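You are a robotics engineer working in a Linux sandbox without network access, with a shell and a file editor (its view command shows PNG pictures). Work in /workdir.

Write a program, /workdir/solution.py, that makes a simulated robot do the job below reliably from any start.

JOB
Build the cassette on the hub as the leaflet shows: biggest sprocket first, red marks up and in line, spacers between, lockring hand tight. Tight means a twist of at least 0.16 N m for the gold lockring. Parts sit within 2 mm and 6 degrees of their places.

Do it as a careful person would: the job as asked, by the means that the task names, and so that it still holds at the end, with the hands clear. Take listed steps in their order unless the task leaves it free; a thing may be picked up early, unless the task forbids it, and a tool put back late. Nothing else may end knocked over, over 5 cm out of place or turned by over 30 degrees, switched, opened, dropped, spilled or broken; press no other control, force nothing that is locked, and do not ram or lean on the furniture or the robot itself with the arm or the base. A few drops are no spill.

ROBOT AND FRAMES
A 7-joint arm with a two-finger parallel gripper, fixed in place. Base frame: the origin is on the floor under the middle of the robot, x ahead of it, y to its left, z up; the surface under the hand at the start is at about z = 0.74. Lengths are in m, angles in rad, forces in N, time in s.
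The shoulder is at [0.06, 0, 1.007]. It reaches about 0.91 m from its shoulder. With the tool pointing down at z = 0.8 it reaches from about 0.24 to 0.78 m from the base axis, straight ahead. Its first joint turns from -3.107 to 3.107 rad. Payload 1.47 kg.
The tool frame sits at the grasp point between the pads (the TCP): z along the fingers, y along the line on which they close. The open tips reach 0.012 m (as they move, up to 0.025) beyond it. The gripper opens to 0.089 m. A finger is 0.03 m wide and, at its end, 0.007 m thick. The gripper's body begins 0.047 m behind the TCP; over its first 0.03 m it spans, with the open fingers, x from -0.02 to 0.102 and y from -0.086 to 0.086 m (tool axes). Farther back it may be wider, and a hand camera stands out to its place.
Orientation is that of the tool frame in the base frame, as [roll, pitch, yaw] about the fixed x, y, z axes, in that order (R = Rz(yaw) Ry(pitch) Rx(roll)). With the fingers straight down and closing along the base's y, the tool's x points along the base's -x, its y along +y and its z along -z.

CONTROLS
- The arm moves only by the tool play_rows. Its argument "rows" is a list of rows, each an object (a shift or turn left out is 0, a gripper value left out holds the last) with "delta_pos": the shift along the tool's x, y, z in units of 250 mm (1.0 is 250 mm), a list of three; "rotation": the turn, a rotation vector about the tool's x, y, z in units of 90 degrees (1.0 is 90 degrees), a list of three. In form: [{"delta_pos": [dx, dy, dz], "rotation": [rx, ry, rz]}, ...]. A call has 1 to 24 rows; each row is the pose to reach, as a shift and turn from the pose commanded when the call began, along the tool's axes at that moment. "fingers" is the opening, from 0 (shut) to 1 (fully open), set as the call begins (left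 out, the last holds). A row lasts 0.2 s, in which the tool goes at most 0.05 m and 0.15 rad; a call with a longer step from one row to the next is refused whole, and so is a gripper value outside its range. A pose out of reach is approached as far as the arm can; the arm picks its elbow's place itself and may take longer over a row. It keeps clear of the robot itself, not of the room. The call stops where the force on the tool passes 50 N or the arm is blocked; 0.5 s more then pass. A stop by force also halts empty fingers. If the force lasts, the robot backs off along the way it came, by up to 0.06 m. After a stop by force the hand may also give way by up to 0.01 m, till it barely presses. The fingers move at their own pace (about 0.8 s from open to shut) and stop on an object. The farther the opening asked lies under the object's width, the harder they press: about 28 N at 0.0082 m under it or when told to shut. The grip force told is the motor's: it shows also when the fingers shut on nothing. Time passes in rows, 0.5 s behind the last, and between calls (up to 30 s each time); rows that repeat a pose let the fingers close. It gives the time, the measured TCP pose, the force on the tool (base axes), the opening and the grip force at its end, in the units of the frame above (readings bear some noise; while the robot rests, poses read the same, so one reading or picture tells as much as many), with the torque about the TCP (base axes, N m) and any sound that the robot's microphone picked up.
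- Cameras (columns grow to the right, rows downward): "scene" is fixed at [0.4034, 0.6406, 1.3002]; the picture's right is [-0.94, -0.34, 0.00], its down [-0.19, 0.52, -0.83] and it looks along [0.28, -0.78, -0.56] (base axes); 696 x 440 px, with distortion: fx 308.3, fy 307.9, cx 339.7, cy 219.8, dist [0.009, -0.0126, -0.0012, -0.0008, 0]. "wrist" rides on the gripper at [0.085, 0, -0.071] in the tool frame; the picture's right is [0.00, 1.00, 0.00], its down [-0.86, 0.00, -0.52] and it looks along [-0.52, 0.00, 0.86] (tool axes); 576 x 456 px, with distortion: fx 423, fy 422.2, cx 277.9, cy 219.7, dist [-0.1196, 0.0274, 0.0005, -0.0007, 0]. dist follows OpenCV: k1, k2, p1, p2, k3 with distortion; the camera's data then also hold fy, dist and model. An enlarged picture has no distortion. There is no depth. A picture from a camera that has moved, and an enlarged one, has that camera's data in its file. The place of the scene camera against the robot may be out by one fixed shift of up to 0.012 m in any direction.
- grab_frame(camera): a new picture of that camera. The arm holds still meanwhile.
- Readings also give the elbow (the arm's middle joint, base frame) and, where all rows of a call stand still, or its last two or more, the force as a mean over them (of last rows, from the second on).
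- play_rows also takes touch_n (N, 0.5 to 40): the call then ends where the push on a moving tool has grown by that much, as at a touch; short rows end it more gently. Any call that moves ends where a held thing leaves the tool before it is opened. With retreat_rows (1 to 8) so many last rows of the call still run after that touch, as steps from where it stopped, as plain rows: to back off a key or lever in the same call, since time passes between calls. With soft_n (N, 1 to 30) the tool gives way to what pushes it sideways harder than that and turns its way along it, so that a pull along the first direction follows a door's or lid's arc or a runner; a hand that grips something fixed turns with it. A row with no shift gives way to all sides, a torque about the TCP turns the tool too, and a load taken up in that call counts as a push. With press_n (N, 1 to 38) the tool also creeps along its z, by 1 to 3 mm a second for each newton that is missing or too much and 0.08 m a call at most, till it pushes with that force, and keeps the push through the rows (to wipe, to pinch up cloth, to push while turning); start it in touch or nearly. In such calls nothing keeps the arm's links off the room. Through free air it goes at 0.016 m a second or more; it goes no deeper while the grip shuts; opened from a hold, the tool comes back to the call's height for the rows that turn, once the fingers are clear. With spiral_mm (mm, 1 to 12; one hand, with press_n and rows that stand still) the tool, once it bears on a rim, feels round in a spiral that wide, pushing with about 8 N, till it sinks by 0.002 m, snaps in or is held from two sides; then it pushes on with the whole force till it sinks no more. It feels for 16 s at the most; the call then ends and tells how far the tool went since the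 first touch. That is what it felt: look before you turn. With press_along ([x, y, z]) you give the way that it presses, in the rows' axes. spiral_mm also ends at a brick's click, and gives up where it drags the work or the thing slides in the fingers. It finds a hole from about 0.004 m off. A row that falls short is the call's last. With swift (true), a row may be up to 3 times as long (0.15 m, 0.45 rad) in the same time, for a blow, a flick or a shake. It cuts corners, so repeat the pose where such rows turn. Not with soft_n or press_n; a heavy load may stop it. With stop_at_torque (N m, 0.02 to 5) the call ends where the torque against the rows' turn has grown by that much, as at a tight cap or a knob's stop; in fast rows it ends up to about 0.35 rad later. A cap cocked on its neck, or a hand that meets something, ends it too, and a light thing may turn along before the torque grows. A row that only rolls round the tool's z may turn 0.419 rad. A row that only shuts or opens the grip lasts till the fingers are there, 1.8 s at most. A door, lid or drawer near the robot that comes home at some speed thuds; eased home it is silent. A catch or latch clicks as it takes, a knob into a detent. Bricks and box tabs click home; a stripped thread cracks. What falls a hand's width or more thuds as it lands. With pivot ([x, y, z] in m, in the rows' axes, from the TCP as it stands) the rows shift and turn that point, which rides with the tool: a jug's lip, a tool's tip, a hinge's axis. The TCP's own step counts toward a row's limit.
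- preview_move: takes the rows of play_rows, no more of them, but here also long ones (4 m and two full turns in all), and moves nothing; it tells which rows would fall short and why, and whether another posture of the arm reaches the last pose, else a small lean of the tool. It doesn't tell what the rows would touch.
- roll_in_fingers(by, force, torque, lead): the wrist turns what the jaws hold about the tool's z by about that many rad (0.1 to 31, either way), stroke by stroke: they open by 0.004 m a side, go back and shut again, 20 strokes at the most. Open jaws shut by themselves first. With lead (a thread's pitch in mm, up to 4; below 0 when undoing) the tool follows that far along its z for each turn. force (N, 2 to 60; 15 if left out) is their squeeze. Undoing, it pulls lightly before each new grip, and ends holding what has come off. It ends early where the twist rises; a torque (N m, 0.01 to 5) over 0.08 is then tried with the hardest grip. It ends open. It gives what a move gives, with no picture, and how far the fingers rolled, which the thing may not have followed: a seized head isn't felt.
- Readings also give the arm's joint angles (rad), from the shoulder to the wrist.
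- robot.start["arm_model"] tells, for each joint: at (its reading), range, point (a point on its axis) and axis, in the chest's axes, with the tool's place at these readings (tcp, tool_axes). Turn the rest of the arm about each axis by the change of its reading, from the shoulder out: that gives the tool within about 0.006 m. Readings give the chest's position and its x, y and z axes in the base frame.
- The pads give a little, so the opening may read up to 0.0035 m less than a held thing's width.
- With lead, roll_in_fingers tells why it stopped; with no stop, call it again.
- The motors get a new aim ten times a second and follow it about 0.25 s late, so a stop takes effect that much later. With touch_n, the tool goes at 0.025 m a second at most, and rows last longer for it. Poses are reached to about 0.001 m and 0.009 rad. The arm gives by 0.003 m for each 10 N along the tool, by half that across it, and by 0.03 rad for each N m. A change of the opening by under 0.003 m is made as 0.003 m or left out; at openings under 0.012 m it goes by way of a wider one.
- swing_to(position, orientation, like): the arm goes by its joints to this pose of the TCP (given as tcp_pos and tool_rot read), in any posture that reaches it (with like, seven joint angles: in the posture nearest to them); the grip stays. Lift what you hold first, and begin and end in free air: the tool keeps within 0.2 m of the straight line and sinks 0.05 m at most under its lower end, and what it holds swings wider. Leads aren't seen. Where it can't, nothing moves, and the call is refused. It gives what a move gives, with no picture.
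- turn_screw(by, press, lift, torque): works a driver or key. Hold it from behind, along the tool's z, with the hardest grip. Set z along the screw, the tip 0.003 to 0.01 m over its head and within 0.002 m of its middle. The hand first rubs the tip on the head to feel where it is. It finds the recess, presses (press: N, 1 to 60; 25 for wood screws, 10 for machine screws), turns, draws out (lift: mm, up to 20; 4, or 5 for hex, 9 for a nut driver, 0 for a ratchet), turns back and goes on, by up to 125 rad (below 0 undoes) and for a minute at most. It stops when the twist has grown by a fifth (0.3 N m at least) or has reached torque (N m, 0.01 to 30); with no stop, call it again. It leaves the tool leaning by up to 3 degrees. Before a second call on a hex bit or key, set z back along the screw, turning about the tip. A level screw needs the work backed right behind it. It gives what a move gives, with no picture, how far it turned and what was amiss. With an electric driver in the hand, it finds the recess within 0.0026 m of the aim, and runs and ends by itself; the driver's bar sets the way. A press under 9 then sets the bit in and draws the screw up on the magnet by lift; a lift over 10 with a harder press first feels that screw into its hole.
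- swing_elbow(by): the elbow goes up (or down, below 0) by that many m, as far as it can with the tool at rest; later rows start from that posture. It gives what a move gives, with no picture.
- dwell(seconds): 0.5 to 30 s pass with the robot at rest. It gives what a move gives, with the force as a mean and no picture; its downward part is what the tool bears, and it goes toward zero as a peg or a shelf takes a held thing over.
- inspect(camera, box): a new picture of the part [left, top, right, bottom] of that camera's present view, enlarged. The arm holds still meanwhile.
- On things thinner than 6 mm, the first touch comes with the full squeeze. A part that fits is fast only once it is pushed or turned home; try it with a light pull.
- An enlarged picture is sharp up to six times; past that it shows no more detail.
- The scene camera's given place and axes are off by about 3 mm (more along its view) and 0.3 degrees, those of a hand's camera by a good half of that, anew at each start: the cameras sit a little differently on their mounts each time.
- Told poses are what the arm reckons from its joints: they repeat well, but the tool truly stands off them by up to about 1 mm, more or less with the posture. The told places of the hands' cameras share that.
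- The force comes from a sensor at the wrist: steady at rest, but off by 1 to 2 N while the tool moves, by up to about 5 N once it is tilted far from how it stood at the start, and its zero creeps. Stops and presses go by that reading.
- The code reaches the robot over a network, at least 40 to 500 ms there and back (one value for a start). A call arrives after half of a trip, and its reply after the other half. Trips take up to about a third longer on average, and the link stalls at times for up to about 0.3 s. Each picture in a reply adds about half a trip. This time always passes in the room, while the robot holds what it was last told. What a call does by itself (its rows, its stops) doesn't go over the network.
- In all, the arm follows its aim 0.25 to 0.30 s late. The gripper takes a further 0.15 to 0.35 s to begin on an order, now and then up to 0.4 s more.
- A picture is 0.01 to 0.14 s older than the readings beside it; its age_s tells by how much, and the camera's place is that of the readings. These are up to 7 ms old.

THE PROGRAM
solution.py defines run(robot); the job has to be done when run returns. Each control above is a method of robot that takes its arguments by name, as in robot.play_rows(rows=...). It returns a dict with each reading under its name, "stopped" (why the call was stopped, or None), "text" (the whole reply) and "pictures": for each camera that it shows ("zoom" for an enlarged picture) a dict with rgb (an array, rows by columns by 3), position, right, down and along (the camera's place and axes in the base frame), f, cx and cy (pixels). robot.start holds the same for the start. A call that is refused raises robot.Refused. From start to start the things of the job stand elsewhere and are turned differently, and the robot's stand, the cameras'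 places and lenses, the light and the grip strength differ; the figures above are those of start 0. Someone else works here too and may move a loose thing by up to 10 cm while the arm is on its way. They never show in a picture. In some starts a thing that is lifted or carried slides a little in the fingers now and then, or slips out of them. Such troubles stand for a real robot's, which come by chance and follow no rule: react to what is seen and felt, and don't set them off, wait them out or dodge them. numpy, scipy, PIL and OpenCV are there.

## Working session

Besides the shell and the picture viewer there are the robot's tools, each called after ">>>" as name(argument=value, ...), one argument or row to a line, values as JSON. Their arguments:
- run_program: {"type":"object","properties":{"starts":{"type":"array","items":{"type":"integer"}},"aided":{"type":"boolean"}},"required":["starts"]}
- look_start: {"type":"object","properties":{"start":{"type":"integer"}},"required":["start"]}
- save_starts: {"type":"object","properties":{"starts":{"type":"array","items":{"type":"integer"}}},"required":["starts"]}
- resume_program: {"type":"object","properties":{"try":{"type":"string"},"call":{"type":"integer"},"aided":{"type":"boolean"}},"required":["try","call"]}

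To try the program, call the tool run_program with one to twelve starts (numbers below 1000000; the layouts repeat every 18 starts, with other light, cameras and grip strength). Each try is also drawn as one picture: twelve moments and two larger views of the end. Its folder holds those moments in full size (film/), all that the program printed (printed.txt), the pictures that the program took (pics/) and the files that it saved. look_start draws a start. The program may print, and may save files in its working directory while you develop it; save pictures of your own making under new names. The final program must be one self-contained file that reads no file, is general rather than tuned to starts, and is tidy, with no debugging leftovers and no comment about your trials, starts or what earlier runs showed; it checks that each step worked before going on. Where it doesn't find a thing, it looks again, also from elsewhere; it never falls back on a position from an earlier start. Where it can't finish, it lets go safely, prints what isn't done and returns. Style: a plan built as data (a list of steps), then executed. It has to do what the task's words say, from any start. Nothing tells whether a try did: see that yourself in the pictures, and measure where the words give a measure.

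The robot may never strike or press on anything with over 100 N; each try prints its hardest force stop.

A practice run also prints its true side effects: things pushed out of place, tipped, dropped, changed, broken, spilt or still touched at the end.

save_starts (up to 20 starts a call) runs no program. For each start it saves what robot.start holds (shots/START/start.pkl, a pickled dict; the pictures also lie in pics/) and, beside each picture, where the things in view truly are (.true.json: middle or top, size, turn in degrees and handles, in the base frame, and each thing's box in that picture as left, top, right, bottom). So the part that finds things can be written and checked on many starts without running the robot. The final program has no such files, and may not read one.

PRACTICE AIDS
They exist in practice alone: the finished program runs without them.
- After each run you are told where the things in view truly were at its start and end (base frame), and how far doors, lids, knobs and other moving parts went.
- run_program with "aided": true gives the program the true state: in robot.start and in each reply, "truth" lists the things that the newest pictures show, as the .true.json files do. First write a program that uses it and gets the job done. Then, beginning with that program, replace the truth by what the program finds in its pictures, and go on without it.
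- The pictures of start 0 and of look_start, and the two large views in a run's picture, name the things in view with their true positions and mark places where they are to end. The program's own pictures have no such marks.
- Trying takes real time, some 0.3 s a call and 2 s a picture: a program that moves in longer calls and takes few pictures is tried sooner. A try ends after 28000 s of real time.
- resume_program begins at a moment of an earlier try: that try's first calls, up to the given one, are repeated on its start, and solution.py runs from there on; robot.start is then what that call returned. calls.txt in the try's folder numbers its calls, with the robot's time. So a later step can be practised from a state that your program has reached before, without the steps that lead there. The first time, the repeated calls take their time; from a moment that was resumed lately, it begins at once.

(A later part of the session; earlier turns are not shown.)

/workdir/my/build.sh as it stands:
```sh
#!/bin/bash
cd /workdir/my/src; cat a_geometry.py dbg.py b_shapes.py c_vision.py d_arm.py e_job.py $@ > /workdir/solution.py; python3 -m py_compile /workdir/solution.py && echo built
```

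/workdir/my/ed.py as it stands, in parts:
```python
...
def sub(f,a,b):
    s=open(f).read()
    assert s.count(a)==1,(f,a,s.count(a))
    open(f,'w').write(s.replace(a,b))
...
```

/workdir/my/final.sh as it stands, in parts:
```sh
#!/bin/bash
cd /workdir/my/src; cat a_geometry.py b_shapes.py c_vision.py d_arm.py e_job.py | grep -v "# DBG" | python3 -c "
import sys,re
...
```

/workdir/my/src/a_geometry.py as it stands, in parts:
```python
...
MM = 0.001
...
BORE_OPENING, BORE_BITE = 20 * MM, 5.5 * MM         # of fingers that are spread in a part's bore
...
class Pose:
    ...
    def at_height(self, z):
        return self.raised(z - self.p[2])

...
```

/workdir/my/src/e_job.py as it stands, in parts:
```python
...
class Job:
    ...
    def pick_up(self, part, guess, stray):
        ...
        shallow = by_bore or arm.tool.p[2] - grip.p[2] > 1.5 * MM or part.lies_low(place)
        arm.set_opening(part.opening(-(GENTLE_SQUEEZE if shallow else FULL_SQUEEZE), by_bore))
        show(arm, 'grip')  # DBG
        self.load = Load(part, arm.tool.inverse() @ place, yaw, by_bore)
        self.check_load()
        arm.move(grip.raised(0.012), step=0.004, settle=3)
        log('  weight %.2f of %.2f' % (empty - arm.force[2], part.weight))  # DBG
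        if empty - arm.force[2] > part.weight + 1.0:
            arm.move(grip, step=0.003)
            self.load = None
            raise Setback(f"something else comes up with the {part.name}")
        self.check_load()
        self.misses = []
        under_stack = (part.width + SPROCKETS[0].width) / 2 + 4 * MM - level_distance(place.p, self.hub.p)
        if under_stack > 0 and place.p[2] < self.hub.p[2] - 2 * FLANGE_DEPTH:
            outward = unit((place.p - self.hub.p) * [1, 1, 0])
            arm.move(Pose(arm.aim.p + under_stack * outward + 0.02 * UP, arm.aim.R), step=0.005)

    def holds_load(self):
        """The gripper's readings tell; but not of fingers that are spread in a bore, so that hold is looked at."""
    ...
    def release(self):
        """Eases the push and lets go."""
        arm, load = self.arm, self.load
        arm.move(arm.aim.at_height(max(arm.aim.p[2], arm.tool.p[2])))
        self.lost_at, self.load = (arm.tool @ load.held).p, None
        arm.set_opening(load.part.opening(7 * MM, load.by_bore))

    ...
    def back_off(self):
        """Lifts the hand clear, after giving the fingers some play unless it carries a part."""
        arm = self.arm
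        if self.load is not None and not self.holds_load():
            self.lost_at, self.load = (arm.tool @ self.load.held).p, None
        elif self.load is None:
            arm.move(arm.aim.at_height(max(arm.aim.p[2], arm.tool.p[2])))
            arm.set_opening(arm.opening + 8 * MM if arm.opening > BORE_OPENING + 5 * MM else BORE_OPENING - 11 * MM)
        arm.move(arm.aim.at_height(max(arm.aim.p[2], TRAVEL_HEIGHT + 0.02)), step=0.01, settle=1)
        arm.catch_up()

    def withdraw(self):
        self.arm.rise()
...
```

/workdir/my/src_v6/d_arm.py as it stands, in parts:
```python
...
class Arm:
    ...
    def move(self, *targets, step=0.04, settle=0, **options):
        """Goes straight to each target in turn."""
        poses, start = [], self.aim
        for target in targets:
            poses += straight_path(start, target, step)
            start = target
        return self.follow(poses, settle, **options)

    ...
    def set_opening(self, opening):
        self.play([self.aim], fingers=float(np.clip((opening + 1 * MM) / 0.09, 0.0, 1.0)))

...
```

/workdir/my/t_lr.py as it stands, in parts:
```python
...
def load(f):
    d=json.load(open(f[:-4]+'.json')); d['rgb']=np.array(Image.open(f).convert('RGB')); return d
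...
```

```bash
cd /workdir/my && cat src/d_arm.py src/b_shapes.py src/dbg.py; cat src/x13.py src/x14.py case.sh
```

```text
# ---------------------------------------------------------------- the arm

class Arm:
    """Moves the tool to poses in the base frame, keeping track of the pose last commanded."""

    def __init__(self, robot):
        self.robot = robot
        self.mount, self.balance = NOMINAL_MOUNT, 1.0
        self.note(robot.start)
        self.aim = self.tool

    def note(self, reply):
        self.tool = Pose(reply["tcp_pos"], Rotation.from_euler("xyz", reply["tool_rot"]).as_matrix())
        self.force, self.torque = np.array(reply["force"]), np.array(reply["torque"])
        self.opening, self.squeeze = reply["gripper_width"], reply["grasp_force"]
        self.joints, self.clock = reply["joint angles"], reply["clock"]
        self.reply = reply  # DBG
        dbg_note(self)  # DBG

    def play(self, poses, **options):
        """Runs through the poses, one row each; returns whether the tool got to the last."""
        rows = []
        for pose in poses:
            step = self.aim.inverse() @ pose
            rows.append({"delta_pos": (step.p / 0.25).tolist(),
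                         "rotation": (Rotation.from_matrix(step.R).as_rotvec() / (np.pi / 2)).tolist()})
        reply = self.robot.play_rows(rows=rows, **options)
        self.note(reply)
        miss = self.tool.offset_from(poses[-1])
        on_line = np.linalg.norm(miss[:2]) < 3 * MM and np.linalg.norm(miss[3:]) < 0.03
        cut_short = bool(reply["stopped"]) or "out of reach" in reply["text"]
        if "press_n" in options and not cut_short:
            self.aim = poses[-1].at_height(self.tool.p[2] - ARM_GIVE * max(self.force[2], 0.0))
        elif not cut_short:
            self.aim = poses[-1]
        elif on_line and "now the measured one" not in reply["text"]:
            self.aim = poses[-1].at_height(self.tool.p[2])
        else:
            self.aim = self.tool
        if "left the tool" in reply["text"]:
            show(self, 'SLIPPED')  # DBG
            raise Setback("it slipped out of the fingers")
        arrived = on_line and abs(miss[2]) < 4 * MM and not cut_short
        if not arrived and "press_n" not in options and "touch_n" not in options: log("   not arrived", miss * 1000, reply["stopped"])  # DBG
        return arrived

    def follow(self, poses, settle=0, **options):
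        poses = poses + poses[-1:] * settle
        return all(self.play(poses[i:i + 24], **options) for i in range(0, len(poses), 24))

    def move(self, *targets, step=0.04, settle=0, **options):
        """Goes straight to each target in turn."""
        poses, start = [], self.aim
        for target in targets:
            poses += straight_path(start, target, step)
            start = target
        return self.follow(poses, settle, **options)

    def travel(self, target):
        """Goes to a pose by way of the travel height; an arm that has wound itself up is unwound once."""
        arrived = self.follow(route(self.aim, target), settle=2)
        if not arrived or abs(self.joints[0]) > 2.6 or abs(self.joints[2]) > 1.6 or self.wrist_flipped():
            log('   unwinding', self.joints)  # DBG
            self.unwind()
            arrived = self.follow(route(self.aim, target), settle=2)
        if arrived:
            self.catch_up()
        return arrived

    def unwind(self):
        self.rise()
        self.swing(resting_pose(self.aim))

    def wrist_flipped(self):
        return abs(self.joints[4]) > 1.6 and self.joints[5] < 0.0

    def rise(self):
        """Goes up and in, to where it can swing freely. A flipped wrist swings back only with the hand held outward."""
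        rest = resting_pose(self.aim)
        if self.wrist_flipped():
            log('   unflipping', self.joints)  # DBG
            self.move(rest.nudged(np.r_[0.0, 0.0, 0.0, -1.4 * turn_z(azimuth(rest.p))[:, 1]]), settle=1)
            self.swing(rest)
        elif self.aim.p[2] < 1.0:
            self.follow(route(self.aim, rest), settle=1)

    def catch_up(self):
        """At rest in free air, corrects the commanded pose by any miss that isn't mere scatter; tells if it did."""
        miss = self.tool.offset_from(self.aim)
        off = abs(miss) > [0.55 * MM, 0.55 * MM, 0.7 * MM, 0.008, 0.008, 0.008]
        self.aim = self.aim.nudged(miss * off)
        return off.any()

    def park(self, target, step=0.01):
        """Goes to a pose in free air and corrects until the readings agree with it."""
        for _ in range(3):
            if not self.move(target, step=step, settle=1):
                return False
            if not self.catch_up():
                break
        return True

    def swing(self, target):
        """Goes by the joints to a pose high in free air; returns whether it could."""
        posture = [azimuth(target.p), 0.1, 0.0, 1.8, 0.0, 1.2, wrist_angle(target.p, target.heading)]
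        try:
            self.note(self.robot.swing_to(position=target.p.tolist(), like=[float(q) for q in posture],
                                          orientation=Rotation.from_matrix(target.R).as_euler("xyz").tolist()))
        except self.robot.Refused:
            return False
        arrived = np.linalg.norm(self.tool.p - target.p) < 3 * MM
        self.aim = target if arrived else self.tool
        return arrived

    def set_opening(self, opening):
        self.play([self.aim], fingers=float(np.clip((opening + 1 * MM) / 0.09, 0.0, 1.0)))

    def twist_about(self, point):
        """The torque on the tool about the upright axis through a point."""
        return self.torque[2] + np.cross(self.tool.p - point, self.force)[2]

    def picture(self):
        return self.robot.grab_frame(camera="wrist")["pictures"]["wrist"]

    def look(self):
        return View(self.picture(), self.mount, self.balance)

    def look_at(self, part, place, margin=10 * MM):
        """An enlarged view of where the part should be; the whole view if that place is out of sight."""
        lens = View(self.robot.start["pictures"]["wrist"], self.mount)
        lens.camera = self.tool @ self.mount
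        if not lens.contains(lens.project(place.p)):
            return self.look()
        pixels = np.clip(lens.project(place.apply(ring_points(part.width / 2 + margin))), 0, lens.size).astype(int)
        reply = self.robot.inspect(camera="wrist", box=np.r_[pixels.min(axis=0), pixels.max(axis=0)].tolist())
        return View(reply["pictures"]["zoom"], self.mount, self.balance)


def straight_path(start, end, step):
    way = end.offset_from(start)
    count = int(np.ceil(max(np.linalg.norm(way[:3]) / step, np.linalg.norm(way[3:]) / 0.14, 1e-6)))
    return [start.nudged(way * (i + 1) / count) for i in range(count)]


def level_path(start, end):
    """Tool poses along a line, with the wrist angle and the lean changing evenly."""
    first, last = (np.array([*pose.p, wrist_angle(pose.p, pose.heading), pose.lean]) for pose in (start, end))
    turn = abs(last - first)[3:].sum() + abs(wrap(azimuth(end.p) - azimuth(start.p)))
    count = int(np.ceil(max(np.linalg.norm(end.p - start.p) / 0.04, turn / 0.13, 1e-6)))
    return [Pose(at[:3], pointing_down(heading_for(at[:3], at[3]), at[4]))
            for at in np.linspace(first, last, count + 1)[1:]]


def route(start, end):
    """Tool poses up to the travel height, across, and down."""
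    over_start, over_end = (pose.at_height(max(pose.p[2], TRAVEL_HEIGHT)) for pose in (start, end))
    corners = [start, over_start, *level_path(over_start, over_end), end]
    return [pose for pair in zip(corners, corners[1:]) for pose in straight_path(*pair, 0.045)]


def resting_pose(tool):
    """A pose high over the bench, in the same direction from the shoulder and with the same heading."""
    return Pose(SHOULDER + 0.55 * turn_z(azimuth(tool.p))[:, 0], pointing_down(tool.heading))


def viewpoint(angle, radius):
    """A tool pose from which the camera surveys the bench at this azimuth and distance from the shoulder."""
    reach = min(radius, 0.56)
    outward = turn_y(-np.arctan2(radius - reach, 0.35))
    place = SHOULDER + reach * turn_z(angle)[:, 0]
    return Pose(place, turn_z(angle) @ outward @ pointing_down(-np.pi / 2, 0.26)).at_height(1.06)


def overhead(camera):
    """The tool pose that puts the camera at this place, looking straight down."""
    axes = pointing_down(heading_for(camera, 0.0), 0.54)
    return Pose(camera - axes @ CAMERA_PLACE, axes)


# ---------------------------------------------------------------- shapes of the parts

class Outline:
    """Edge samples of a thing in its own frame.

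    `faces` is, for an edge that shows from one side only, the direction of that side, else zero.
    """

    def __init__(self, points, tangents, faces=None):
        self.points, self.tangents = points, tangents
        self.faces = np.zeros_like(points) if faces is None else faces

    def __add__(self, other):
        return Outline(np.vstack([self.points, other.points]), np.vstack([self.tangents, other.tangents]),
                       np.vstack([self.faces, other.faces]))

    def seen_from(self, side):
        """The same edges, showing only to eyes on their right (side 1) or left (side -1)."""
        return Outline(self.points, self.tangents, side * np.cross(self.tangents, UP))

    def lowered(self, depth):
        return Outline(self.points - depth * UP, self.tangents, self.faces)

    def only(self, keep):
        return Outline(self.points[keep], self.tangents[keep], self.faces[keep])

    def in_view(self, view, pose):
        """The edge samples that the view can show, with their pixels and edge normals there."""
        points = pose.apply(self.points)
        pixels = view.project(points)
        along = unit(view.project(points + 1e-5 * self.tangents @ pose.R.T) - pixels)
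        facing = ((self.faces @ pose.R.T) * unit(view.camera.p - points)).sum(axis=1)
        keep = view.contains(pixels) & ((facing > 0.05) | ~self.faces.any(axis=1))
        return self.points[keep], pixels[keep], np.c_[along[:, 1], -along[:, 0]][keep]


def path_outline(corners, spacing):
    """Evenly spaced samples along a polyline."""
    steps = np.diff(corners, axis=0)
    ends = np.cumsum(np.linalg.norm(steps, axis=1))
    count = max(int(round(ends[-1] / spacing)), 1)
    at = (np.arange(count) + 0.5) * ends[-1] / count
    index = np.searchsorted(ends, at)
    tangents = unit(steps[index])
    return Outline(corners[index + 1] - tangents * (ends[index] - at)[:, None], tangents)


def polar_outline(angles, radii, z, spacing):
    return path_outline(np.c_[radii * np.cos(angles), radii * np.sin(angles), np.full(len(angles), z)], spacing)


def circle_outline(radius, z=0.0, spacing=0.8 * MM):
    return polar_outline(np.linspace(0, 2 * np.pi, 181), radius, z, spacing)


def spline_outline(inner, outer, half_width, marked_half_width, z=0.0):
    """Nine splines: at the inner radius around every 40 degrees, widest at the red mark."""
    degrees = np.arange(0.0, 360.1, 0.2)
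    off_middle = abs((degrees + 20) % 40 - 20)
    limit = np.where(abs(wrap(np.radians(degrees))) < np.radians(20), marked_half_width, half_width)
    return polar_outline(np.radians(degrees), np.where(off_middle < limit, inner, outer), z, 0.55 * MM)


def finger_outline():
    """Straight silhouette edges of the fully open fingers, in the tool frame."""
    lines = [((-11, 44.4, 11.0), (12, 44.4, 11.0)), ((-14.5, 44.4, 7), (-14.5, 44.4, -16)),
             ((16, 47.5, 9.3), (16, 50.5, 9.3)), ((16, 51.1, 8), (16, 51.1, -2)),
             ((16, 51.9, -7), (16, 51.9, -18))]
    pieces = [path_outline(np.array(line) * [1, side, 1] * MM, 0.7 * MM) for line in lines for side in (-1, 1)]
    return sum(pieces[1:], pieces[0])


def tip_reach(opening):
    """How far the finger tips stand beyond the TCP at this opening."""
    return np.sqrt((54.7 * MM) ** 2 - (opening / 2 - 9.4 * MM) ** 2) - 29.4 * MM


def hand_points(opening):
    """Points on the underside of the fingers, their links and the camera, in the tool frame."""
    finger = [(0, 0), (0, 7), (10, 7), (20, 7.5), (30, 8), (40, 18), (50, 32), (59, 41), (90, 41), (15, 0), (30, 0)]
    points = [(x * MM, side * (opening / 2 + out * MM), tip_reach(opening) - up * MM)
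              for up, out in finger for x in (-15, -7, 0, 7, 15) for side in (-1, 1)]
    body = [(x, -47) for x in (-20, 20, 40, 60, 80, 102)] + [(102, -70), (102, -95), (-40, -80), (-45, -120)]
    return np.array(points + [(x * MM, y * MM, z * MM) for x, z in body for y in range(-60, 61, 10)])


def clearance(points, posts):
    """The least distance from the points to upright posts, given as rows of x, y, top height and radius."""
    aside = np.linalg.norm(points[:, None, :2] - posts[:, :2], axis=2) - posts[:, 3]
    return float(np.maximum(aside, points[:, None, 2] - posts[:, 2]).min())


@dataclass(frozen=True, eq=False)
class Part:
    """A kind of part. Its origin is the middle of its top face; x points to its red mark, if any."""

    name: str
    outline: Outline        # all its edges, for measuring
    template: Outline       # its plainest edges, for searching
    least_score: float      # how well the template has to match
    least_share: float      # how much of the outline has to match
    waits_at: float         # height of its top as it is laid out
    thickness: float = 0.0
    width: float = 0.0      # what the gripper reads on it
    bite: float = 0.0       # how far the finger tips reach below its top
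    weight: float = 0.0     # N, roughly
    teeth: int = 0

    def contact(self, place, heading):
        """How far off its middle, along the heading, the jaws meet the part: they close on the nearest teeth."""
        if not self.teeth:
            return 0.0
        return -self.width / 2 * np.sin(wrap(self.teeth * (place.yaw - heading - np.pi / 2)) / self.teeth)

    def slant(self, place, heading):
        """How far below its middle one of the jaws meets a tilted part."""
        return self.width / 2 * abs(place.R[:, 2] @ turn_z(heading)[:, 1])

    def lies_low(self, place):
        """Whether it lies so close to the bench or a board that the finger tips may not reach below it."""
        return self.thickness < self.bite and place.p[2] < BOARD_HEIGHT + (10 if place.tilt < 0.15 else 7) * MM

    def grip(self, place, heading, lean):
        """The tool pose that holds the part by its rim where it lies. A leaning hand grips near its low corner."""
        corner, full_lean = (-13 * MM, 0.1) if self.lies_low(place) else (-11 * MM, 0.35)
        axes, leaning = pointing_down(heading, lean), min(lean / full_lean, 1.0)
        spot = place.apply(turn_z(heading - place.yaw)[:, 0] * leaning * self.contact(place, heading))
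        spot -= (self.bite + self.slant(place, heading)) * UP
        return Pose(spot - axes @ [corner * leaning, 0.0, tip_reach(self.width)], axes)

    def opening(self, play, by_bore=False):
        """The opening that leaves the fingers this much play round the part or in its bore; below 0 they press."""
        return BORE_OPENING - play if by_bore else self.width + play

    def overhang(self, held):
        """How far the fingers' lowest corner stands below the part's top, given its pose in the tool frame."""
        corners = [(x, y * self.width / 2, tip_reach(self.width)) for x in (-15 * MM, 15 * MM) for y in (-1, 1)]
        return -held.inverse().apply(np.array(corners))[:, 2].min()


def bore_grip(place, heading, lean):
    """The tool pose that dips the fingers' low corner into the middle of a part's bore."""
    axes = pointing_down(heading, lean)
    return Pose(place.apply(-BORE_BITE * UP) - axes @ [-15 * MM, 0.0, tip_reach(BORE_OPENING)], axes)


def sprocket(teeth):
    pitch_radius = CHAIN_PITCH / 2 / np.sin(np.pi / teeth)
    angles = np.linspace(0, 2 * np.pi, 100 * teeth + 1)
    phase = abs((angles * teeth / (2 * np.pi) + 0.5) % 1 - 0.5)
    height = np.interp(phase, [0, 0.062, 0.11, 0.158, 0.2, 0.24, 0.3, 0.39, 0.5],
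                       [2.0, 1.97, 1.18, 0.09, -1.09, -2.01, -2.92, -3.62, -3.86]) * MM
    rim = polar_outline(angles, pitch_radius + height, 0.0, 1.0 * MM)
    bore = spline_outline(16.26 * MM, 17.45 * MM, 8.1, 13.3)
    return Part(f"{teeth}-tooth sprocket", rim + bore, rim, 0.66, 0.6, 0.7765, thickness=1.8 * MM,
                width=2 * pitch_radius + 1.7 * MM, bite=(4.3 if teeth > 11 else 3.7) * MM, weight=0.002 * teeth ** 2,
                teeth=teeth)


def spacer():
    inner, outer = (circle_outline(r) for r in SPACER_RADII)
    walls = inner.lowered(SPACER_THICKNESS).seen_from(-1) + outer.lowered(SPACER_THICKNESS).seen_from(1)
    return Part("spacer", inner + outer + walls, inner + outer, 0.66, 0.56, 0.771, thickness=SPACER_THICKNESS,
                width=41.3 * MM, bite=5.0 * MM)


def lockring():
    inner, outer = LOCKRING_RADII
    chamfer = 0.65 * MM
    edges = (circle_outline(inner, -chamfer) + circle_outline(inner + chamfer)
             + circle_outline(outer, -chamfer) + circle_outline(outer - chamfer))
    return Part("lockring", edges, circle_outline(inner + 0.2 * MM) + circle_outline(outer), 0.7, 0.5, 0.7595,
                thickness=12 * MM, width=39.1 * MM, bite=7.0 * MM, weight=0.4)


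def hub():
    """Its origin is the middle of the freehub's rim; the axle stands out above it."""
    edges = (circle_outline(5 * MM, 12 * MM) + circle_outline(7.5 * MM, 8 * MM) + circle_outline(8.5 * MM, 7 * MM)
             + circle_outline(15.07 * MM) + spline_outline(15.52 * MM, 16.32 * MM, 12.5, 17.4)
             + spline_outline(16.02 * MM, 17.25 * MM, 9.8, 14.8, -0.9 * MM))
    template = (circle_outline(5 * MM, 12 * MM, 0.4 * MM) + circle_outline(8.5 * MM, 7 * MM, 0.7 * MM)
                + circle_outline(15.1 * MM, 0.0, 1.2 * MM) + circle_outline(FLANGE_RADIUS, -FLANGE_DEPTH, 1.5 * MM))
    return Part("hub", edges, template, 0.4, 0.5, 0.857, width=34.5 * MM)


SPROCKETS = [sprocket(teeth) for teeth in (21, 19, 17, 16, 15, 14, 13, 12, 11)]
SPACER, LOCKRING, HUB = spacer(), lockring(), hub()
STACKING_ORDER = [part for wheel in SPROCKETS for part in (SPACER, wheel)][1:] + [LOCKRING]


import pickle  # DBG
np.set_printoptions(suppress=True, precision=2, linewidth=200)  # DBG
LOG = open("log.txt", "w")  # DBG
def log(*a): print(*a, file=LOG, flush=True)  # DBG
def fmt(P): return f"{P.p*1000} yaw {np.degrees(P.yaw):.1f} tilt {np.degrees(P.R[:2,2])}"  # DBG
def dbg_note(s):  # DBG
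    known = ('clock','tcp_pos','tool_rot','force:','torque','gripper_width','grasp_force','joint angles','elbow','joints allow','chest')  # DBG
    ex = [x for x in s.reply['text'].split('\n') if not x.startswith(known)]  # DBG
    if ex and s.reply is not s.robot.start: log('   note:', [x[:200] for x in ex])  # DBG
def show(s, tag):  # DBG
    l = s.reply  # DBG
    log(' ', tag, 't', l['clock'], 'p', s.tool.p*1000, 'err', s.tool.offset_from(s.aim)*1000, 'F', l['force'], 'T', l['torque'], 'w', l['gripper_width'], 'g', l['grasp_force'], 'q', np.array(l['joint angles'])[[2,6]])  # DBG


import time
_line_up, _locate, IGNORE, TODO = Job.line_up, locate, [], [False]
RNG = np.random.default_rng()
def locate(*a, **k):
    if 'others' in k: k['others'] = list(k['others']) + IGNORE
    return _locate(*a, **k)
def line_up(self):
    if not TODO[0]:
        return _line_up(self)
    TODO[0] = False
    arm, load = self.arm, self.load
    above = self.on_axis((THREAD_START if load.part is LOCKRING else load.part.thickness) + 26 * MM)
    sight = self.sighting_pose(above, above.R @ PAST_THE_LOAD)
    poses = route(arm.aim, sight) + straight_path(sight, above, 0.02)
    k = int(RNG.integers(0, len(poses) - 1))
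    if k: arm.follow(poses[:k])
    log('INJECTED drop', k, len(poses), arm.tool.p * 1000)
    arm.play(poses[k:k + 2], fingers=float((load.part.width + 8 * MM) / 0.09) if load.part.width < 0.082 else 1.0)
    raise Setback('injected')
Job.line_up = line_up
ATTEMPTS = 8
def run(robot):
    t0 = time.time()
    job, plan = Job(robot), make_plan()
    for step in plan[:-2]:
        log('=====', step.title)
        TODO[0] = RNG.random() < (1 if "lockring" in step.title else 0.55); t = time.time(); c = job.arm.clock
        ok = carry_out(job, step)
        log('RESULT', step.title, ok, round(time.time() - t), round(job.arm.clock - c))
        if not ok:
            print('FAILED', step.title)
            if job.lost_at is not None: IGNORE.append(job.lost_at)
            carry_out(job, Step("let go", Job.give_up))
            job.lost_at = None; job.misses = []
        if time.time() - t0 > 2300: break


import re
CASES = {}
def run(robot):
    job = Job(robot); arm = job.arm
    run, part, nstack, lost, gone = CASE
    txt = open(f'/workdir/runs/{run}/log.txt').read() if False else LOGS[run]
    arm.move(arm.aim.at_height(max(arm.aim.p[2], 0.93)), settle=2)
    arm.set_opening(0.09)
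    first = robot.start["pictures"]["wrist"] = arm.picture()
    arm.mount = NOMINAL_MOUNT.nudged(np.array([float(x) for x in re.search(r'mount \[(.*)\]', txt)[1].split()]) / 1000)
    arm.balance = colour_balance(first)
    b = job.bench
    for p in (*SPROCKETS, SPACER, LOCKRING):
        line = [l for l in txt.split('\n') if l.startswith('  stock ' + p.name)][0]
        for x, y in re.findall(r'array\(\[\s*([-\d.]+),\s*([-\d.]+)', line):
            b.enter(p, 1.0, Pose([float(x) * MM, float(y) * MM, p.waits_at]))
    b.pegs = b.places(*SPROCKETS, SPACER)
    steps = np.array([complex(*(p - q)[:2]) for p, q in combinations(b.places(SPACER), 2)])
    steps = steps[(abs(steps) > 50 * MM) & (abs(steps) < 78 * MM)]
    b.rows = np.angle(np.sum((steps / abs(steps)) ** 4)) / 4
    m = re.search(r'   hub \[([^\]]*)\] yaw (\S+)', txt)
    job.hub = Pose(np.array([float(x) for x in m[1].split()]) * MM, turn_z(np.radians(float(m[2]))))
    top = -FLANGE_DEPTH
    for p in STACKING_ORDER[:nstack]:
        top += p.thickness; job.stack.append((p, top)); b.forget(p, job.whereabouts(p, False))
    part = STACKING_ORDER[part]
    job.homes[part] = np.array(gone) * MM; b.forget(part, Pose(job.homes[part]))
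    job.lost_at = np.array(lost) * MM
    log('=====', part.name); log('TROUBLE')
    print(carry_out(job, Step('put on', Job.put_on, (part,))))
ATTEMPTS = 4
#!/bin/bash
# case.sh run partindex nstack lost home
cd /workdir/my; ./build.sh x14.py
python3 - "$@" <<'PY' >> /workdir/solution.py
import sys
run=sys.argv[1]
t=open(f'/workdir/runs/{run}/log.txt').read().split('===== put on')[0]
print('LOGS = ',{run:t}); print('CASE =',(run,int(sys.argv[2]),int(sys.argv[3]),eval(sys.argv[4]),eval(sys.argv[5])))
PY
```

```bash
cd /workdir/my && python3 - <<'E'
from ed import *
sub('e_job.py','''        if self.load is not None and not self.holds_load():
            self.lost_at, self.load = (arm.tool @ self.load.held).p, None
        elif self.load is None:
            arm.move(arm.aim.at_height(max(arm.aim.p[2], arm.tool.p[2])))
            arm.set_opening(arm.opening + 8 * MM if arm.opening > BORE_OPENING + 5 * MM else BORE_OPENING - 11 * MM)
''','''        if self.load is not None and not self.holds_load():
            if self.load.by_bore:
                self.release()
            else:
                self.lost_at, self.load = (arm.tool @ self.load.held).p, None
        elif self.load is None and arm.opening > BORE_OPENING:
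            arm.move(arm.aim.at_height(max(arm.aim.p[2], arm.tool.p[2])))
            arm.set_opening(arm.opening + 8 * MM)
''')
sub('e_job.py','''            arm.move(grip, step=0.003)
            self.load = None
''','''            arm.move(grip, step=0.003)
            self.release()
''')
E
grep -n "BORE_\|SQUEEZE\|ATTEMPTS\|PATIENCE" src/a_geometry.py; grep -n "def seen_between_fingers" -A22 src/c_vision.py; ./case.sh 067_start4020 1 1 "[639,59,765]" "[630.92,117.7,772.54]"
```

```text
45:FULL_SQUEEZE = 12 * MM                      # how far under a part's width the jaws are told to close
46:GENTLE_SQUEEZE = 4 * MM                     # more would pop a part out that only the very tips hold
47:BORE_OPENING, BORE_BITE = 20 * MM, 5.5 * MM         # of fingers that are spread in a part's bore
48:ATTEMPTS, PATIENCE = 12, 700.0              # how often, and for how many seconds, a step is tried
300:def seen_between_fingers(view, part, held):
301-    """A part's pose in the tool frame as it shows between nearly shut fingers; None if it isn't about where held."""
302-    visible = part.outline.only(abs(held.apply(part.outline.points)[:, 1]) < 8 * MM)
303-    pose, share = fit_outline([view], visible, view.tool @ held, [2 * MM] * 3 + [0.05] * 3,
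304-                              reaches=(2, 1.5, 1, 0.7, 0.5, 0.35, 0.25))
305-    log('   between %.2f' % share, pose.offset_from(view.tool @ held) * 1000)  # DBG
306-    return view.tool.inverse() @ pose if share > 0.45 else None
307-
308-
309-def measure_on_hub(view, part, hub, seat):
310-    """A sprocket's best fit on the hub's axis, from its seat upward, and its matching share."""
311-    places = [hub.raised(height) for height in np.arange(seat - 2 * MM, 8 * MM, 0.5 * MM)]
312-    guess = max(places, key=lambda place: view.agreement(part.template, place))
313-    return measure([view], part, guess, shifts=[(0, 0, rise) for rise in (-1, 0, 1)])
314-
315-
316-def lies_right(part, place, hub, seat):
317-    """Whether a part at this place is on the hub as it should be. It may hang a little: the next part takes it down."""
318-    if part.teeth:
319-        highest = np.clip(-1 * MM, seat + 1.3 * MM, seat + 4.5 * MM)
320-    else:
321-        highest = 0.3 * MM if part is SPACER else seat + 2 * MM
322-    in_line = not part.teeth or abs(wrap(place.yaw - hub.yaw)) < np.radians(5)
built
```

>>> resume_program(
  try="067_start4020",
  call=91,
)

```text
start 4020: the program ran to its end; ended at 338 s after 49 calls; force stops 0; side effects: none; picture: runs/074_start4020/film.png
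truly, at the start (base frame, m): twenty-one tooth sprocket middle [0.281, 0.3, 0.777], turned -62.0 degrees; blue spacer middle [0.501, 0.056, 0.771], turned -38.0 degrees; nineteen tooth sprocket middle [0.357, 0.215, 0.777], turned -60.0 degrees; blue spacer middle [0.552, 0.016, 0.771], turned -38.0 degrees; seventeen tooth sprocket middle [0.427, 0.141, 0.777], turned -24.0 degrees; blue spacer middle [0.602, -0.024, 0.771], turned -38.0 degrees; sixteen tooth sprocket middle [0.36, 0.379, 0.777], turned -74.0 degrees; blue spacer middle [0.541, 0.106, 0.771], turned -38.0 degrees; fifteen tooth sprocket middle [0.422, 0.301, 0.777], turned -39.0 degrees; blue spacer middle [0.591, 0.066, 0.771], turned -38.0 degrees; fourteen tooth sprocket middle [0.489, 0.223, 0.777], turned -30.0 degrees; blue spacer middle [0.641, 0.026, 0.771], turned -38.0 degrees; thirteen tooth sprocket middle [0.433, 0.439, 0.777], turned -68.0 degrees; blue spacer middle [0.581, 0.156, 0.771], turned -38.0 degrees; twelve tooth sprocket middle [0.494, 0.365, 0.777], turned -77.0 degrees; blue spacer middle [0.631, 0.116, 0.771], turned -38.0 degrees
truly, at the end (base frame, m): twenty-one tooth sprocket middle [0.702, 0.221, 0.825], turned -45.0 degrees; blue spacer middle [0.501, 0.056, 0.771], turned -38.0 degrees; nineteen tooth sprocket middle [0.357, 0.215, 0.777], turned -60.0 degrees; blue spacer middle [0.552, 0.016, 0.771], turned -38.0 degrees; seventeen tooth sprocket middle [0.427, 0.141, 0.777], turned -24.0 degrees; blue spacer middle [0.602, -0.024, 0.771], turned -38.0 degrees; sixteen tooth sprocket middle [0.36, 0.379, 0.777], turned -74.0 degrees; blue spacer middle [0.541, 0.106, 0.771], turned -38.0 degrees; fifteen tooth sprocket middle [0.422, 0.301, 0.777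], turned -39.0 degrees; blue spacer middle [0.702, 0.221, 0.827], turned 28.0 degrees; fourteen tooth sprocket middle [0.488, 0.223, 0.777], turned -32.0 degrees; blue spacer middle [0.642, 0.024, 0.771], turned -31.0 degrees; thirteen tooth sprocket middle [0.433, 0.439, 0.777], turned -68.0 degrees; blue spacer middle [0.581, 0.156, 0.771], turned -38.0 degrees; twelve tooth sprocket middle [0.494, 0.365, 0.777], turned -77.0 degrees; blue spacer middle [0.639, 0.057, 0.763], turned 37.0 degrees
Trying to put on: the spacer has to be gripped afresh
True
```

```bash
cd /workdir && cut -c1-220 runs/074_start4020/log.txt | head -80; cat my/dl2.sh my/sm.sh
```

```text
   note: ['mean force: [0.92, 0.27, 0.57]']
   note: ['mean force: [0.95, 0.28, 0.58]']
===== spacer
TROUBLE
   note: ['mean force: [0.26, 0.1, 0.32]']
   note: ['mean force: [0.42, 0.14, 0.2]']
  looking at [641.  26. 771.] 238.1
   locate spacer [599.39  60.47 765.58] yaw 13.2 tilt [ 32.49 -25.34] share 0.82 True shift [-39.61   1.47  17.58] level 0.68
   note: ['mean force: [0.51, 0.07, 0.37]']
  grip: cost 15.2 wrists 46 -10 lean 10 gap 8.5 hublean 56 slant 0.5
   note: ['mean force: [0.42, 0.56, 0.1]']
   note: ['mean force: [0.79, 0.52, 0.11]']
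  above t 267.6 p [600.2  59.8 823.8] err [-0.12  0.11  0.11 -0.22  2.18 -0.14] F [0.6, 0.6, 0.1] T [-0.09, 0.11, -0.02] w 0.0528 g 0.0 q [-0.09  0.98]
   locate spacer [599.2   60.2  766.25] yaw 13.4 tilt [ 32.27 -25.69] share 0.72 True shift [-0.19 -0.26  0.68] level 0.00
  grip: cost 15.0 wrists 46 -10 lean 10 gap 8.3 hublean 56 slant 0.4
   note: ['mean force: [0.52, 0.17, 0.19]']
  down 0.1 t 273.1 p [600.1  59.7 785.7] err [-0.02  0.28  0.11 -0.22  2.18 -0.14] F [0.4, 0.5, 0.4] T [-0.08, 0.09, 0.0] w 0.0528 g 0.0 q [-0.1   0.99]
   note: ['mean force: [0.43, 0.49, 0.47]']
  grip t 274.4 p [599.9  59.7 785.5] err [-0.22  0.28 -0.09 -0.22  2.18 -0.14] F [0.5, 0.5, 0.5] T [-0.07, 0.1, 0.0] w 0.0408 g 28.7 q [-0.1   0.99]
   note: ['mean force: [0.6, 0.53, 0.08]']
  weight 0.10 of 0.00
  awkward? strain 0.0 lean 56 roll -1 overhang 12.3
  put back: cost 3.3 lean 56
   note: ['mean force: [1.32, -0.2, -0.13]']
   locate spacer [630.79 117.13 803.08] yaw 95.9 tilt [0.66 0.38] share 0.92 True shift [ 0.02 -0.67  0.63] level 0.00
   note: ["stopped in row 8: the force on the tool changed by as much as was asked; the commanded pose now lies on the row's line, as far along as the tool got"]
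  back 0.7 t 289.1 p [623.4 107.1 786.5] err [ 0.41 -0.4   0.   -0.68  6.09  1.52] F [1.0, 0.2, 0.8] T [-0.01, 0.09, 0.12] w 0.0408 g 28.5 q [ 1.19 -1.87]
   note: ['mean force: [1.05, 0.22, 0.57]']
   note: ['mean force: [1.17, -0.22, 0.33]']
   note: ['mean force: [1.18, -0.3, 0.27]']
   note: ['mean force: [1.17, -0.28, 0.28]']
TROUBLE the spacer has to be gripped afresh
   note: ['mean force: [1.1, 0.0, 0.11]']
   note: ['mean force: [1.11, 0.01, 0.13]']
   note: ['mean force: [1.1, 0.02, 0.13]']
   note: ['mean force: [1.09, 0.0, 0.15]']
  grip: cost 1.1 wrists -130 -91 lean 0 gap 10.2 hublean 0 slant 0.0
   note: ['mean force: [0.59, 0.69, 0.22]']
  above t 309.7 p [630.7 117.5 823.6] err [-0.22 -0.2  -0.03 -0.47  0.37 -1.94] F [0.6, 0.7, 0.4] T [-0.11, 0.11, 0.0] w 0.0528 g 0.0 q [ 0.81 -1.89]
   locate spacer [631.16 118.32 772.63] yaw 95.9 tilt [ 0.24 -0.15] share 0.82 True shift [0.24 0.62 0.09] level 0.00
  grip: cost 1.1 wrists -130 -91 lean 0 gap 10.8 hublean -0 slant 0.0
   note: ['mean force: [0.46, 0.44, 0.03]']
  down -0.2 t 314.6 p [631.3 118.4 791.6] err [ 0.14  0.08 -0.15 -0.47  0.37 -1.94] F [0.8, 0.5, 0.0] T [-0.08, 0.12, 0.0] w 0.0528 g 0.1 q [ 0.77 -1.87]
   note: ['mean force: [0.78, 0.43, 0.39]']
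  grip t 316.2 p [631.2 118.2 791.5] err [ 0.04 -0.12 -0.25 -0.47  0.37 -1.94] F [0.8, 0.4, 0.5] T [-0.07, 0.13, 0.01] w 0.0411 g 27.7 q [ 0.77 -1.87]
   note: ['mean force: [0.43, 0.52, -0.27]']
  weight 0.50 of 0.00
  awkward? strain 0.0 lean -0 roll -0 overhang 5.3
   note: ['mean force: [0.41, 0.54, -0.15]']
  sight t 321.6 p [718.6 172.  906.8] err [ 0.15 -0.38 -0.25  2.01  0.05  4.09] F [0.3, 0.5, -0.3] T [-0.08, 0.06, 0.0] w 0.0411 g 28.1 q [ 0.67 -1.45]
   hub [701.41 221.97 859.57] yaw -135.0 tilt [ 0.01 -0.02] share 0.92 moved [ 0.77 -0.22 -0.25]
   locate spacer [718.22 171.93 888.33] yaw 64.3 tilt [ 0.08 -0.13] share 0.79 True shift [-0.07 -0.23  0.47] level 0.00
   note: ['mean force: [0.71, 0.51, -0.05]']
  over t 325.4 p [701.2 221.9 895.5] err [-0.22 -0.27  0.17  1.18  0.53  5.09] F [0.6, 0.5, -0.1] T [-0.08, 0.11, 0.0] w 0.0411 g 27.9 q [ 0.67 -1.36]
   locate spacer [700.94 221.8  876.87] yaw 64.4 tilt [ 0.12 -0.05] share 0.79 True shift [ 0.03 -0.03 -0.06] level 0.00
   drift [-0.12 -0.07  0.  ] side [-0.12 -0.05  0.  ] share 0.67
  hover t 328.3 p [701.1 222.1 883.1] err [-0.16 -0.02 -0.29 -0.42  1.81  3.08] F [0.5, 0.6, -0.2] T [-0.09, 0.1, 0.0] w 0.0411 g 28.0 q [ 0.66 -1.36]
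  off axis [-0.19 -0.03  5.07]
  insert -26.3 goal -27.7 seat -31.0 t 332.3 p [701.2 222.2 851.7] err [-0.06  0.08  0.03 -0.42  1.81  3.08] F [0.6, 0.5, 0.0] T [-0.08, 0.1, 0.0] w 0.0411 g 27.9 q [ 0.65 -1.35]
   note: ['mean force: [0.65, 0.46, 0.08]']
   note: ['mean force: [0.5, 0.58, -0.11]']
   note: ['mean force: [0.58, 0.37, -0.13]']
   hub [701.66 221.9  859.76] yaw -135.0 tilt [ 0.01 -0.02] share 0.91 moved [ 0.25 -0.07  0.19]
   rim blue 0.00
   locate spacer [701.82 221.48 857.37] yaw -135.0 tilt [ 0.04 -0.52] share 0.00 True shift [ 0.17 -0.42 -2.39] level 0.34
   blue [1.   1.   1.   1.   1.   0.83 0.67 0.5  0.42 0.42 0.42]
#!/bin/bash
# compact recovery log
python3 - "$@" <<'PY'
import re,sys
for run in sys.argv[1:]:
    print('##',run); last=None; out=''
    for l in open(f'/workdir/runs/{run}/log.txt'):
        if l.startswith('INJECTED'): out+='drop@'+re.sub(r'\.\d*','',l.split(None,4)[4]).strip()
        elif l.startswith('  looking at'): out+=' L'; search=True; last=None
        elif l.startswith('   locate'):
            m=re.search(r'\[([^\]]*)\] yaw \S+ tilt \[([^\]]*)\] share (\S+) (\S+)',l)
            last='(%s t%s s%s%s)'%(','.join('%.0f'%float(x) for x in m[1].split()),','.join('%.0f'%float(x) for x in m[2].split()),m[3],'' if m[4]=='True' else ' unmarked')
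        elif l.startswith('  grip: cost') and out:
            g=re.search(r'cost (\S+) wrists (\S+) (\S+) lean (\S+) gap (\S+)',l); G=f' c{g[1]} w{g[2]} l{g[4]} gap{g[5]}'; out+=' '+(last or '')
        elif l.startswith('  down') and out: out+=G+' down'+l.split()[1]
        elif l.startswith('  put back'): out+=' PUTBACK'
        elif l.startswith('TROUBLE'): print('  ',out,'!'+l[8:].strip()[-32:]); out=' '
        elif l.startswith('RESULT') or l.startswith('====='):
            if out.strip(): print('  ',out)
            if l[0]=='R': print(l.strip())
            out=''
PY
#!/bin/bash
# compact per-part summary of a run's log
python3 - "$@" <<'PY'
import re,sys
for run in sys.argv[1:]:
    print('##',run); out=''
    for l in open(f'/workdir/runs/{run}/log.txt'):
        if l.startswith('====='):
            if out: print(out)
            out=l[6:].strip().replace('put on the ','').replace('put on ','').replace('-tooth sprocket','T')[:9]+':'
        elif l.startswith('  grip: cost'): g=re.search(r'wrists (\S+) (\S+) lean (\S+) gap (\S+)',l); G=f' w{g[1]}/{g[2]} L{g[3]}'
        elif l.startswith('  weight'): out+=G+' wt'+l.split()[1]
        elif l.startswith('   locate'):
            t=[float(x) for x in re.search(r'tilt \[([^\]]*)\]',l)[1].split()]; s=float(re.search(r'share (\S+)',l)[1])
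            if s>0.55 and max(map(abs,t))>3: out+=' TILT%.0f'%max(map(abs,t))
        elif l.startswith('   hub'):
            s=float(re.search(r'share (\S+)',l)[1])
            if s<0.6: out+=' HUB%.2f'%s
        elif l.startswith('   drift'):
            d=[float(x) for x in re.search(r'side \[([^\]]*)\]',l)[1].split()]; out+=' d%.1f,%.1f'%(d[0],d[1])+('' if float(l.split()[-1])>0.42 else '?')
        elif l.startswith('  insert'):
            w=l.split(); out+=(' g'+w[3]+' >' if not out.endswith('|') and '>' not in out.split('!')[-1] else '')+' '+w[1]
        elif l.startswith('  seat:'): out+=' S'+l.split()[1]+'/'+l.split()[4]
        elif l.startswith('  lies at'): out+=' lies'+re.sub(r'\s+',' ',l[9:].split(']')[0])+']'
        elif l.startswith('   blue'): out+=' blue'+l.split()[1].strip('[]')
        elif l.startswith('TROUBLE'): out+=' !'+l[8:].strip()+'!'
        elif l.startswith('  stroke'): out+=l.strip()[:22]
        elif l.startswith('  ring at'): out+=' %.1f'%float(l.split()[2])
        elif l.startswith('   unwinding'): out+=' UNWIND'
        elif l.startswith('   not arrived'): out+=' NA'
        elif l.startswith('  held') and float(l.split()[1])>0.1: out+=' held'+l.split()[1]
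        elif l.startswith('  turned') and abs(float(l.split()[3]))>0.1: out+=' (%s:%s)'%(l.split()[1],l.split()[3])
    print(out)
PY
```

```bash
cd /workdir/my && grep -n "^def locate" -A48 src/c_vision.py; for r in 068 069 070 071 073; do d=$(ls -d ../runs/${r}_*); echo $d; grep -m3 "locate\|looking" $d/log.txt | cut -c1-150; head -3 $d/calls.txt | cut -c1-100; done
```

```text
239:def locate(views, part, guess, radius, rises=(-4, 0, 4), tilt_leeway=0.03, steepest=0.35, lenience=0.12, others=()):
240-    """The part's pose within a radius of a guess, or None if it doesn't show there.
241-
242-    It is tried at these rises (mm) over the guess, and at ever greater tilts until it fits well.
243-    What shows at the other places given is passed over.
244-    """
245-    view = views[0]
246-
247-    def eligible(start):
248-        return (level_distance(start.p, guess.p) < radius and has_colour_of(part, view, start)
249-                and not any(view.in_line(start.p, other) for other in others))
250-
251-    def promise(entry):
252-        return entry[0] + sum(other.agreement(part.template, entry[1], 1 * MM) for other in views[1:])
253-
254-    pose, share = measure(views, part, guess, tilt_leeway)
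255-    share *= eligible(pose)
256-    for ring, tilt in enumerate(np.arange(0.0, steepest, 0.17)):
257-        found = []
258-        for axis in ring_points(tilt, count=min(6 * ring, 18) or 1):
259-            edges = EdgeMap(view, guess.nudged(np.r_[0.0, 0.0, 0.0, axis]), radius + part.width / 2 + 5 * MM)
260-            found += [entry for rise in rises for entry in edges.detect(part, rise * MM, 0.42, most=5)
261-                      if eligible(entry[1])]
262-        starts = [turned_to_mark(part, view, start)[0] for _, start in sorted(found, key=promise)[-4:]]
263-        fits = [measure(views, part, start, 0.08 if tilt else tilt_leeway, along_sight(view, start.p, (-1.5, 0, 1.5)))
264-                for start in starts]
265-        fit, fit_share = max((fit for fit in fits if eligible(fit[0])), key=lambda fit: fit[1], default=(None, 0.0))
266-        if fit_share > share + min(0.35 * tilt, 0.12):      # a ring fits a mirrored tilt about as well as its own
267-            pose, share = fit, fit_share
268-        if share > part.least_share + (0.15 if part.teeth else 0.06):
269-            break
270-    if part.teeth and len(views) > 1 and 0.3 < share < 0.66:      # two views can disagree by a millimetre
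271-        alone = measure([view], part, pose, 0.08, along_sight(view, pose.p, (-3, -1.5, 0, 1.5, 3)))
272-        pose, share = alone if alone[1] > 0.72 else (pose, share)
273-    pose, marked = max((turned_to_mark(part, other, pose) for other in views), key=lambda turned: turned[1])
274-    log('   locate', part.name, fmt(pose), 'share %.2f' % share, marked, 'shift', (pose.p - guess.p) * 1000, 'level %.2f' % tilt)  # DBG
275-    return pose if share > part.least_share - (lenience if marked else -0.04) else None
276-
277-
278-def measure_hub(view, guess, lenience=0.0):
279-    """The hub's upright pose within a few millimetres of a guess, or None if it doesn't show there."""
280-    pose, share = measure([view], HUB, guess)
281-    if share < HUB.least_share + 0.12:
282-        pose, share = measure([view], HUB, guess, shifts=list(product((-1.5, 0, 1.5), (-1.5, 0, 1.5), (-2, 0, 2))))
283-    log('   hub', fmt(pose), 'share %.2f' % share, 'moved', (pose.p - guess.p) * 1000)  # DBG
284-    return Pose(pose.p, turn_z(pose.yaw)) if share > HUB.least_share - lenience else None
285-
286-
287-def hub_drift(view, hub, ring):
../runs/068_start4020
  looking at [641.  26. 771.] 238.0
   locate spacer [638.58  59.65 764.99] yaw -0.0 tilt [-2.45 35.44] share 0.77 True shift [-0.42  0.65 16.99] level 0.68
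   locate spacer [638.52  59.6  764.32] yaw -0.0 tilt [-3.21 35.31] share 0.78 True shift [-0.06 -0.05 -0.66] level 0.00
1 0.9 s play_rows
2 1.1 s grab_frame
3 7.5 s swing_to
../runs/069_start4020
1 0.9 s play_rows
2 1.1 s grab_frame
3 7.5 s swing_to
../runs/070_start4020
1 0.9 s play_rows
2 1.1 s grab_frame
3 7.5 s swing_to
../runs/071_start4020
1 0.9 s play_rows
2 1.1 s grab_frame
3 7.5 s swing_to
../runs/073_start4021
1 0.8 s play_rows
2 0.9 s grab_frame
3 3.2 s swing_to
```

```bash
cd /workdir/my && ./case.sh 067_start4020 1 1 "[639,59,765]" "[630.92,117.7,772.54]" && sed -i "s/^    job.lost_at = np.array(lost) \* MM/    job.lost_at = np.array(lost) * MM; b.enter(SPACER, 2.0, Pose([0.5993, 0.0603, 0.766]))/" ../solution.py && grep -n "job.lost_at = np" ../solution.py
```

```text
built
1675:    job.lost_at = np.array(lost) * MM; b.enter(SPACER, 2.0, Pose([0.5993, 0.0603, 0.766]))
```

>>> resume_program(
  try="067_start4020",
  call=91,
)

```text
start 4020: the program ran to its end; ended at 338 s after 49 calls; force stops 0; side effects: none; picture: runs/075_start4020/film.png
truly, at the start (base frame, m): twenty-one tooth sprocket middle [0.281, 0.3, 0.777], turned -62.0 degrees; blue spacer middle [0.501, 0.056, 0.771], turned -38.0 degrees; nineteen tooth sprocket middle [0.357, 0.215, 0.777], turned -60.0 degrees; blue spacer middle [0.552, 0.016, 0.771], turned -38.0 degrees; seventeen tooth sprocket middle [0.427, 0.141, 0.777], turned -24.0 degrees; blue spacer middle [0.602, -0.024, 0.771], turned -38.0 degrees; sixteen tooth sprocket middle [0.36, 0.379, 0.777], turned -74.0 degrees; blue spacer middle [0.541, 0.106, 0.771], turned -38.0 degrees; fifteen tooth sprocket middle [0.422, 0.301, 0.777], turned -39.0 degrees; blue spacer middle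 [0.591, 0.066, 0.771], turned -38.0 degrees; fourteen tooth sprocket middle [0.489, 0.223, 0.777], turned -30.0 degrees; blue spacer middle [0.641, 0.026, 0.771], turned -38.0 degrees; thirteen tooth sprocket middle [0.433, 0.439, 0.777], turned -68.0 degrees; blue spacer middle [0.581, 0.156, 0.771], turned -38.0 degrees; twelve tooth sprocket middle [0.494, 0.365, 0.777], turned -77.0 degrees; blue spacer middle [0.631, 0.116, 0.771], turned -38.0 degrees
truly, at the end (base frame, m): twenty-one tooth sprocket middle [0.702, 0.221, 0.825], turned -45.0 degrees; blue spacer middle [0.501, 0.056, 0.771], turned -38.0 degrees; nineteen tooth sprocket middle [0.357, 0.215, 0.777], turned -60.0 degrees; blue spacer middle [0.552, 0.016, 0.771], turned -38.0 degrees; seventeen tooth sprocket middle [0.427, 0.141, 0.777], turned -24.0 degrees; blue spacer middle [0.602, -0.024, 0.771], turned -38.0 degrees; sixteen tooth sprocket middle [0.36, 0.379, 0.777], turned -74.0 degrees; blue spacer middle [0.541, 0.106, 0.771], turned -38.0 degrees; fifteen tooth sprocket middle [0.422, 0.301, 0.777], turned -39.0 degrees; blue spacer middle [0.598, 0.059, 0.765], turned -28.0 degrees; fourteen tooth sprocket middle [0.488, 0.223, 0.777], turned -32.0 degrees; blue spacer middle [0.642, 0.024, 0.771], turned -31.0 degrees; thirteen tooth sprocket middle [0.433, 0.439, 0.777], turned -68.0 degrees; blue spacer middle [0.581, 0.156, 0.771], turned -38.0 degrees; twelve tooth sprocket middle [0.494, 0.365, 0.777], turned -77.0 degrees; blue spacer middle [0.702, 0.22, 0.827], turned -26.0 degrees
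Trying to put on: the spacer has to be gripped afresh
True
```

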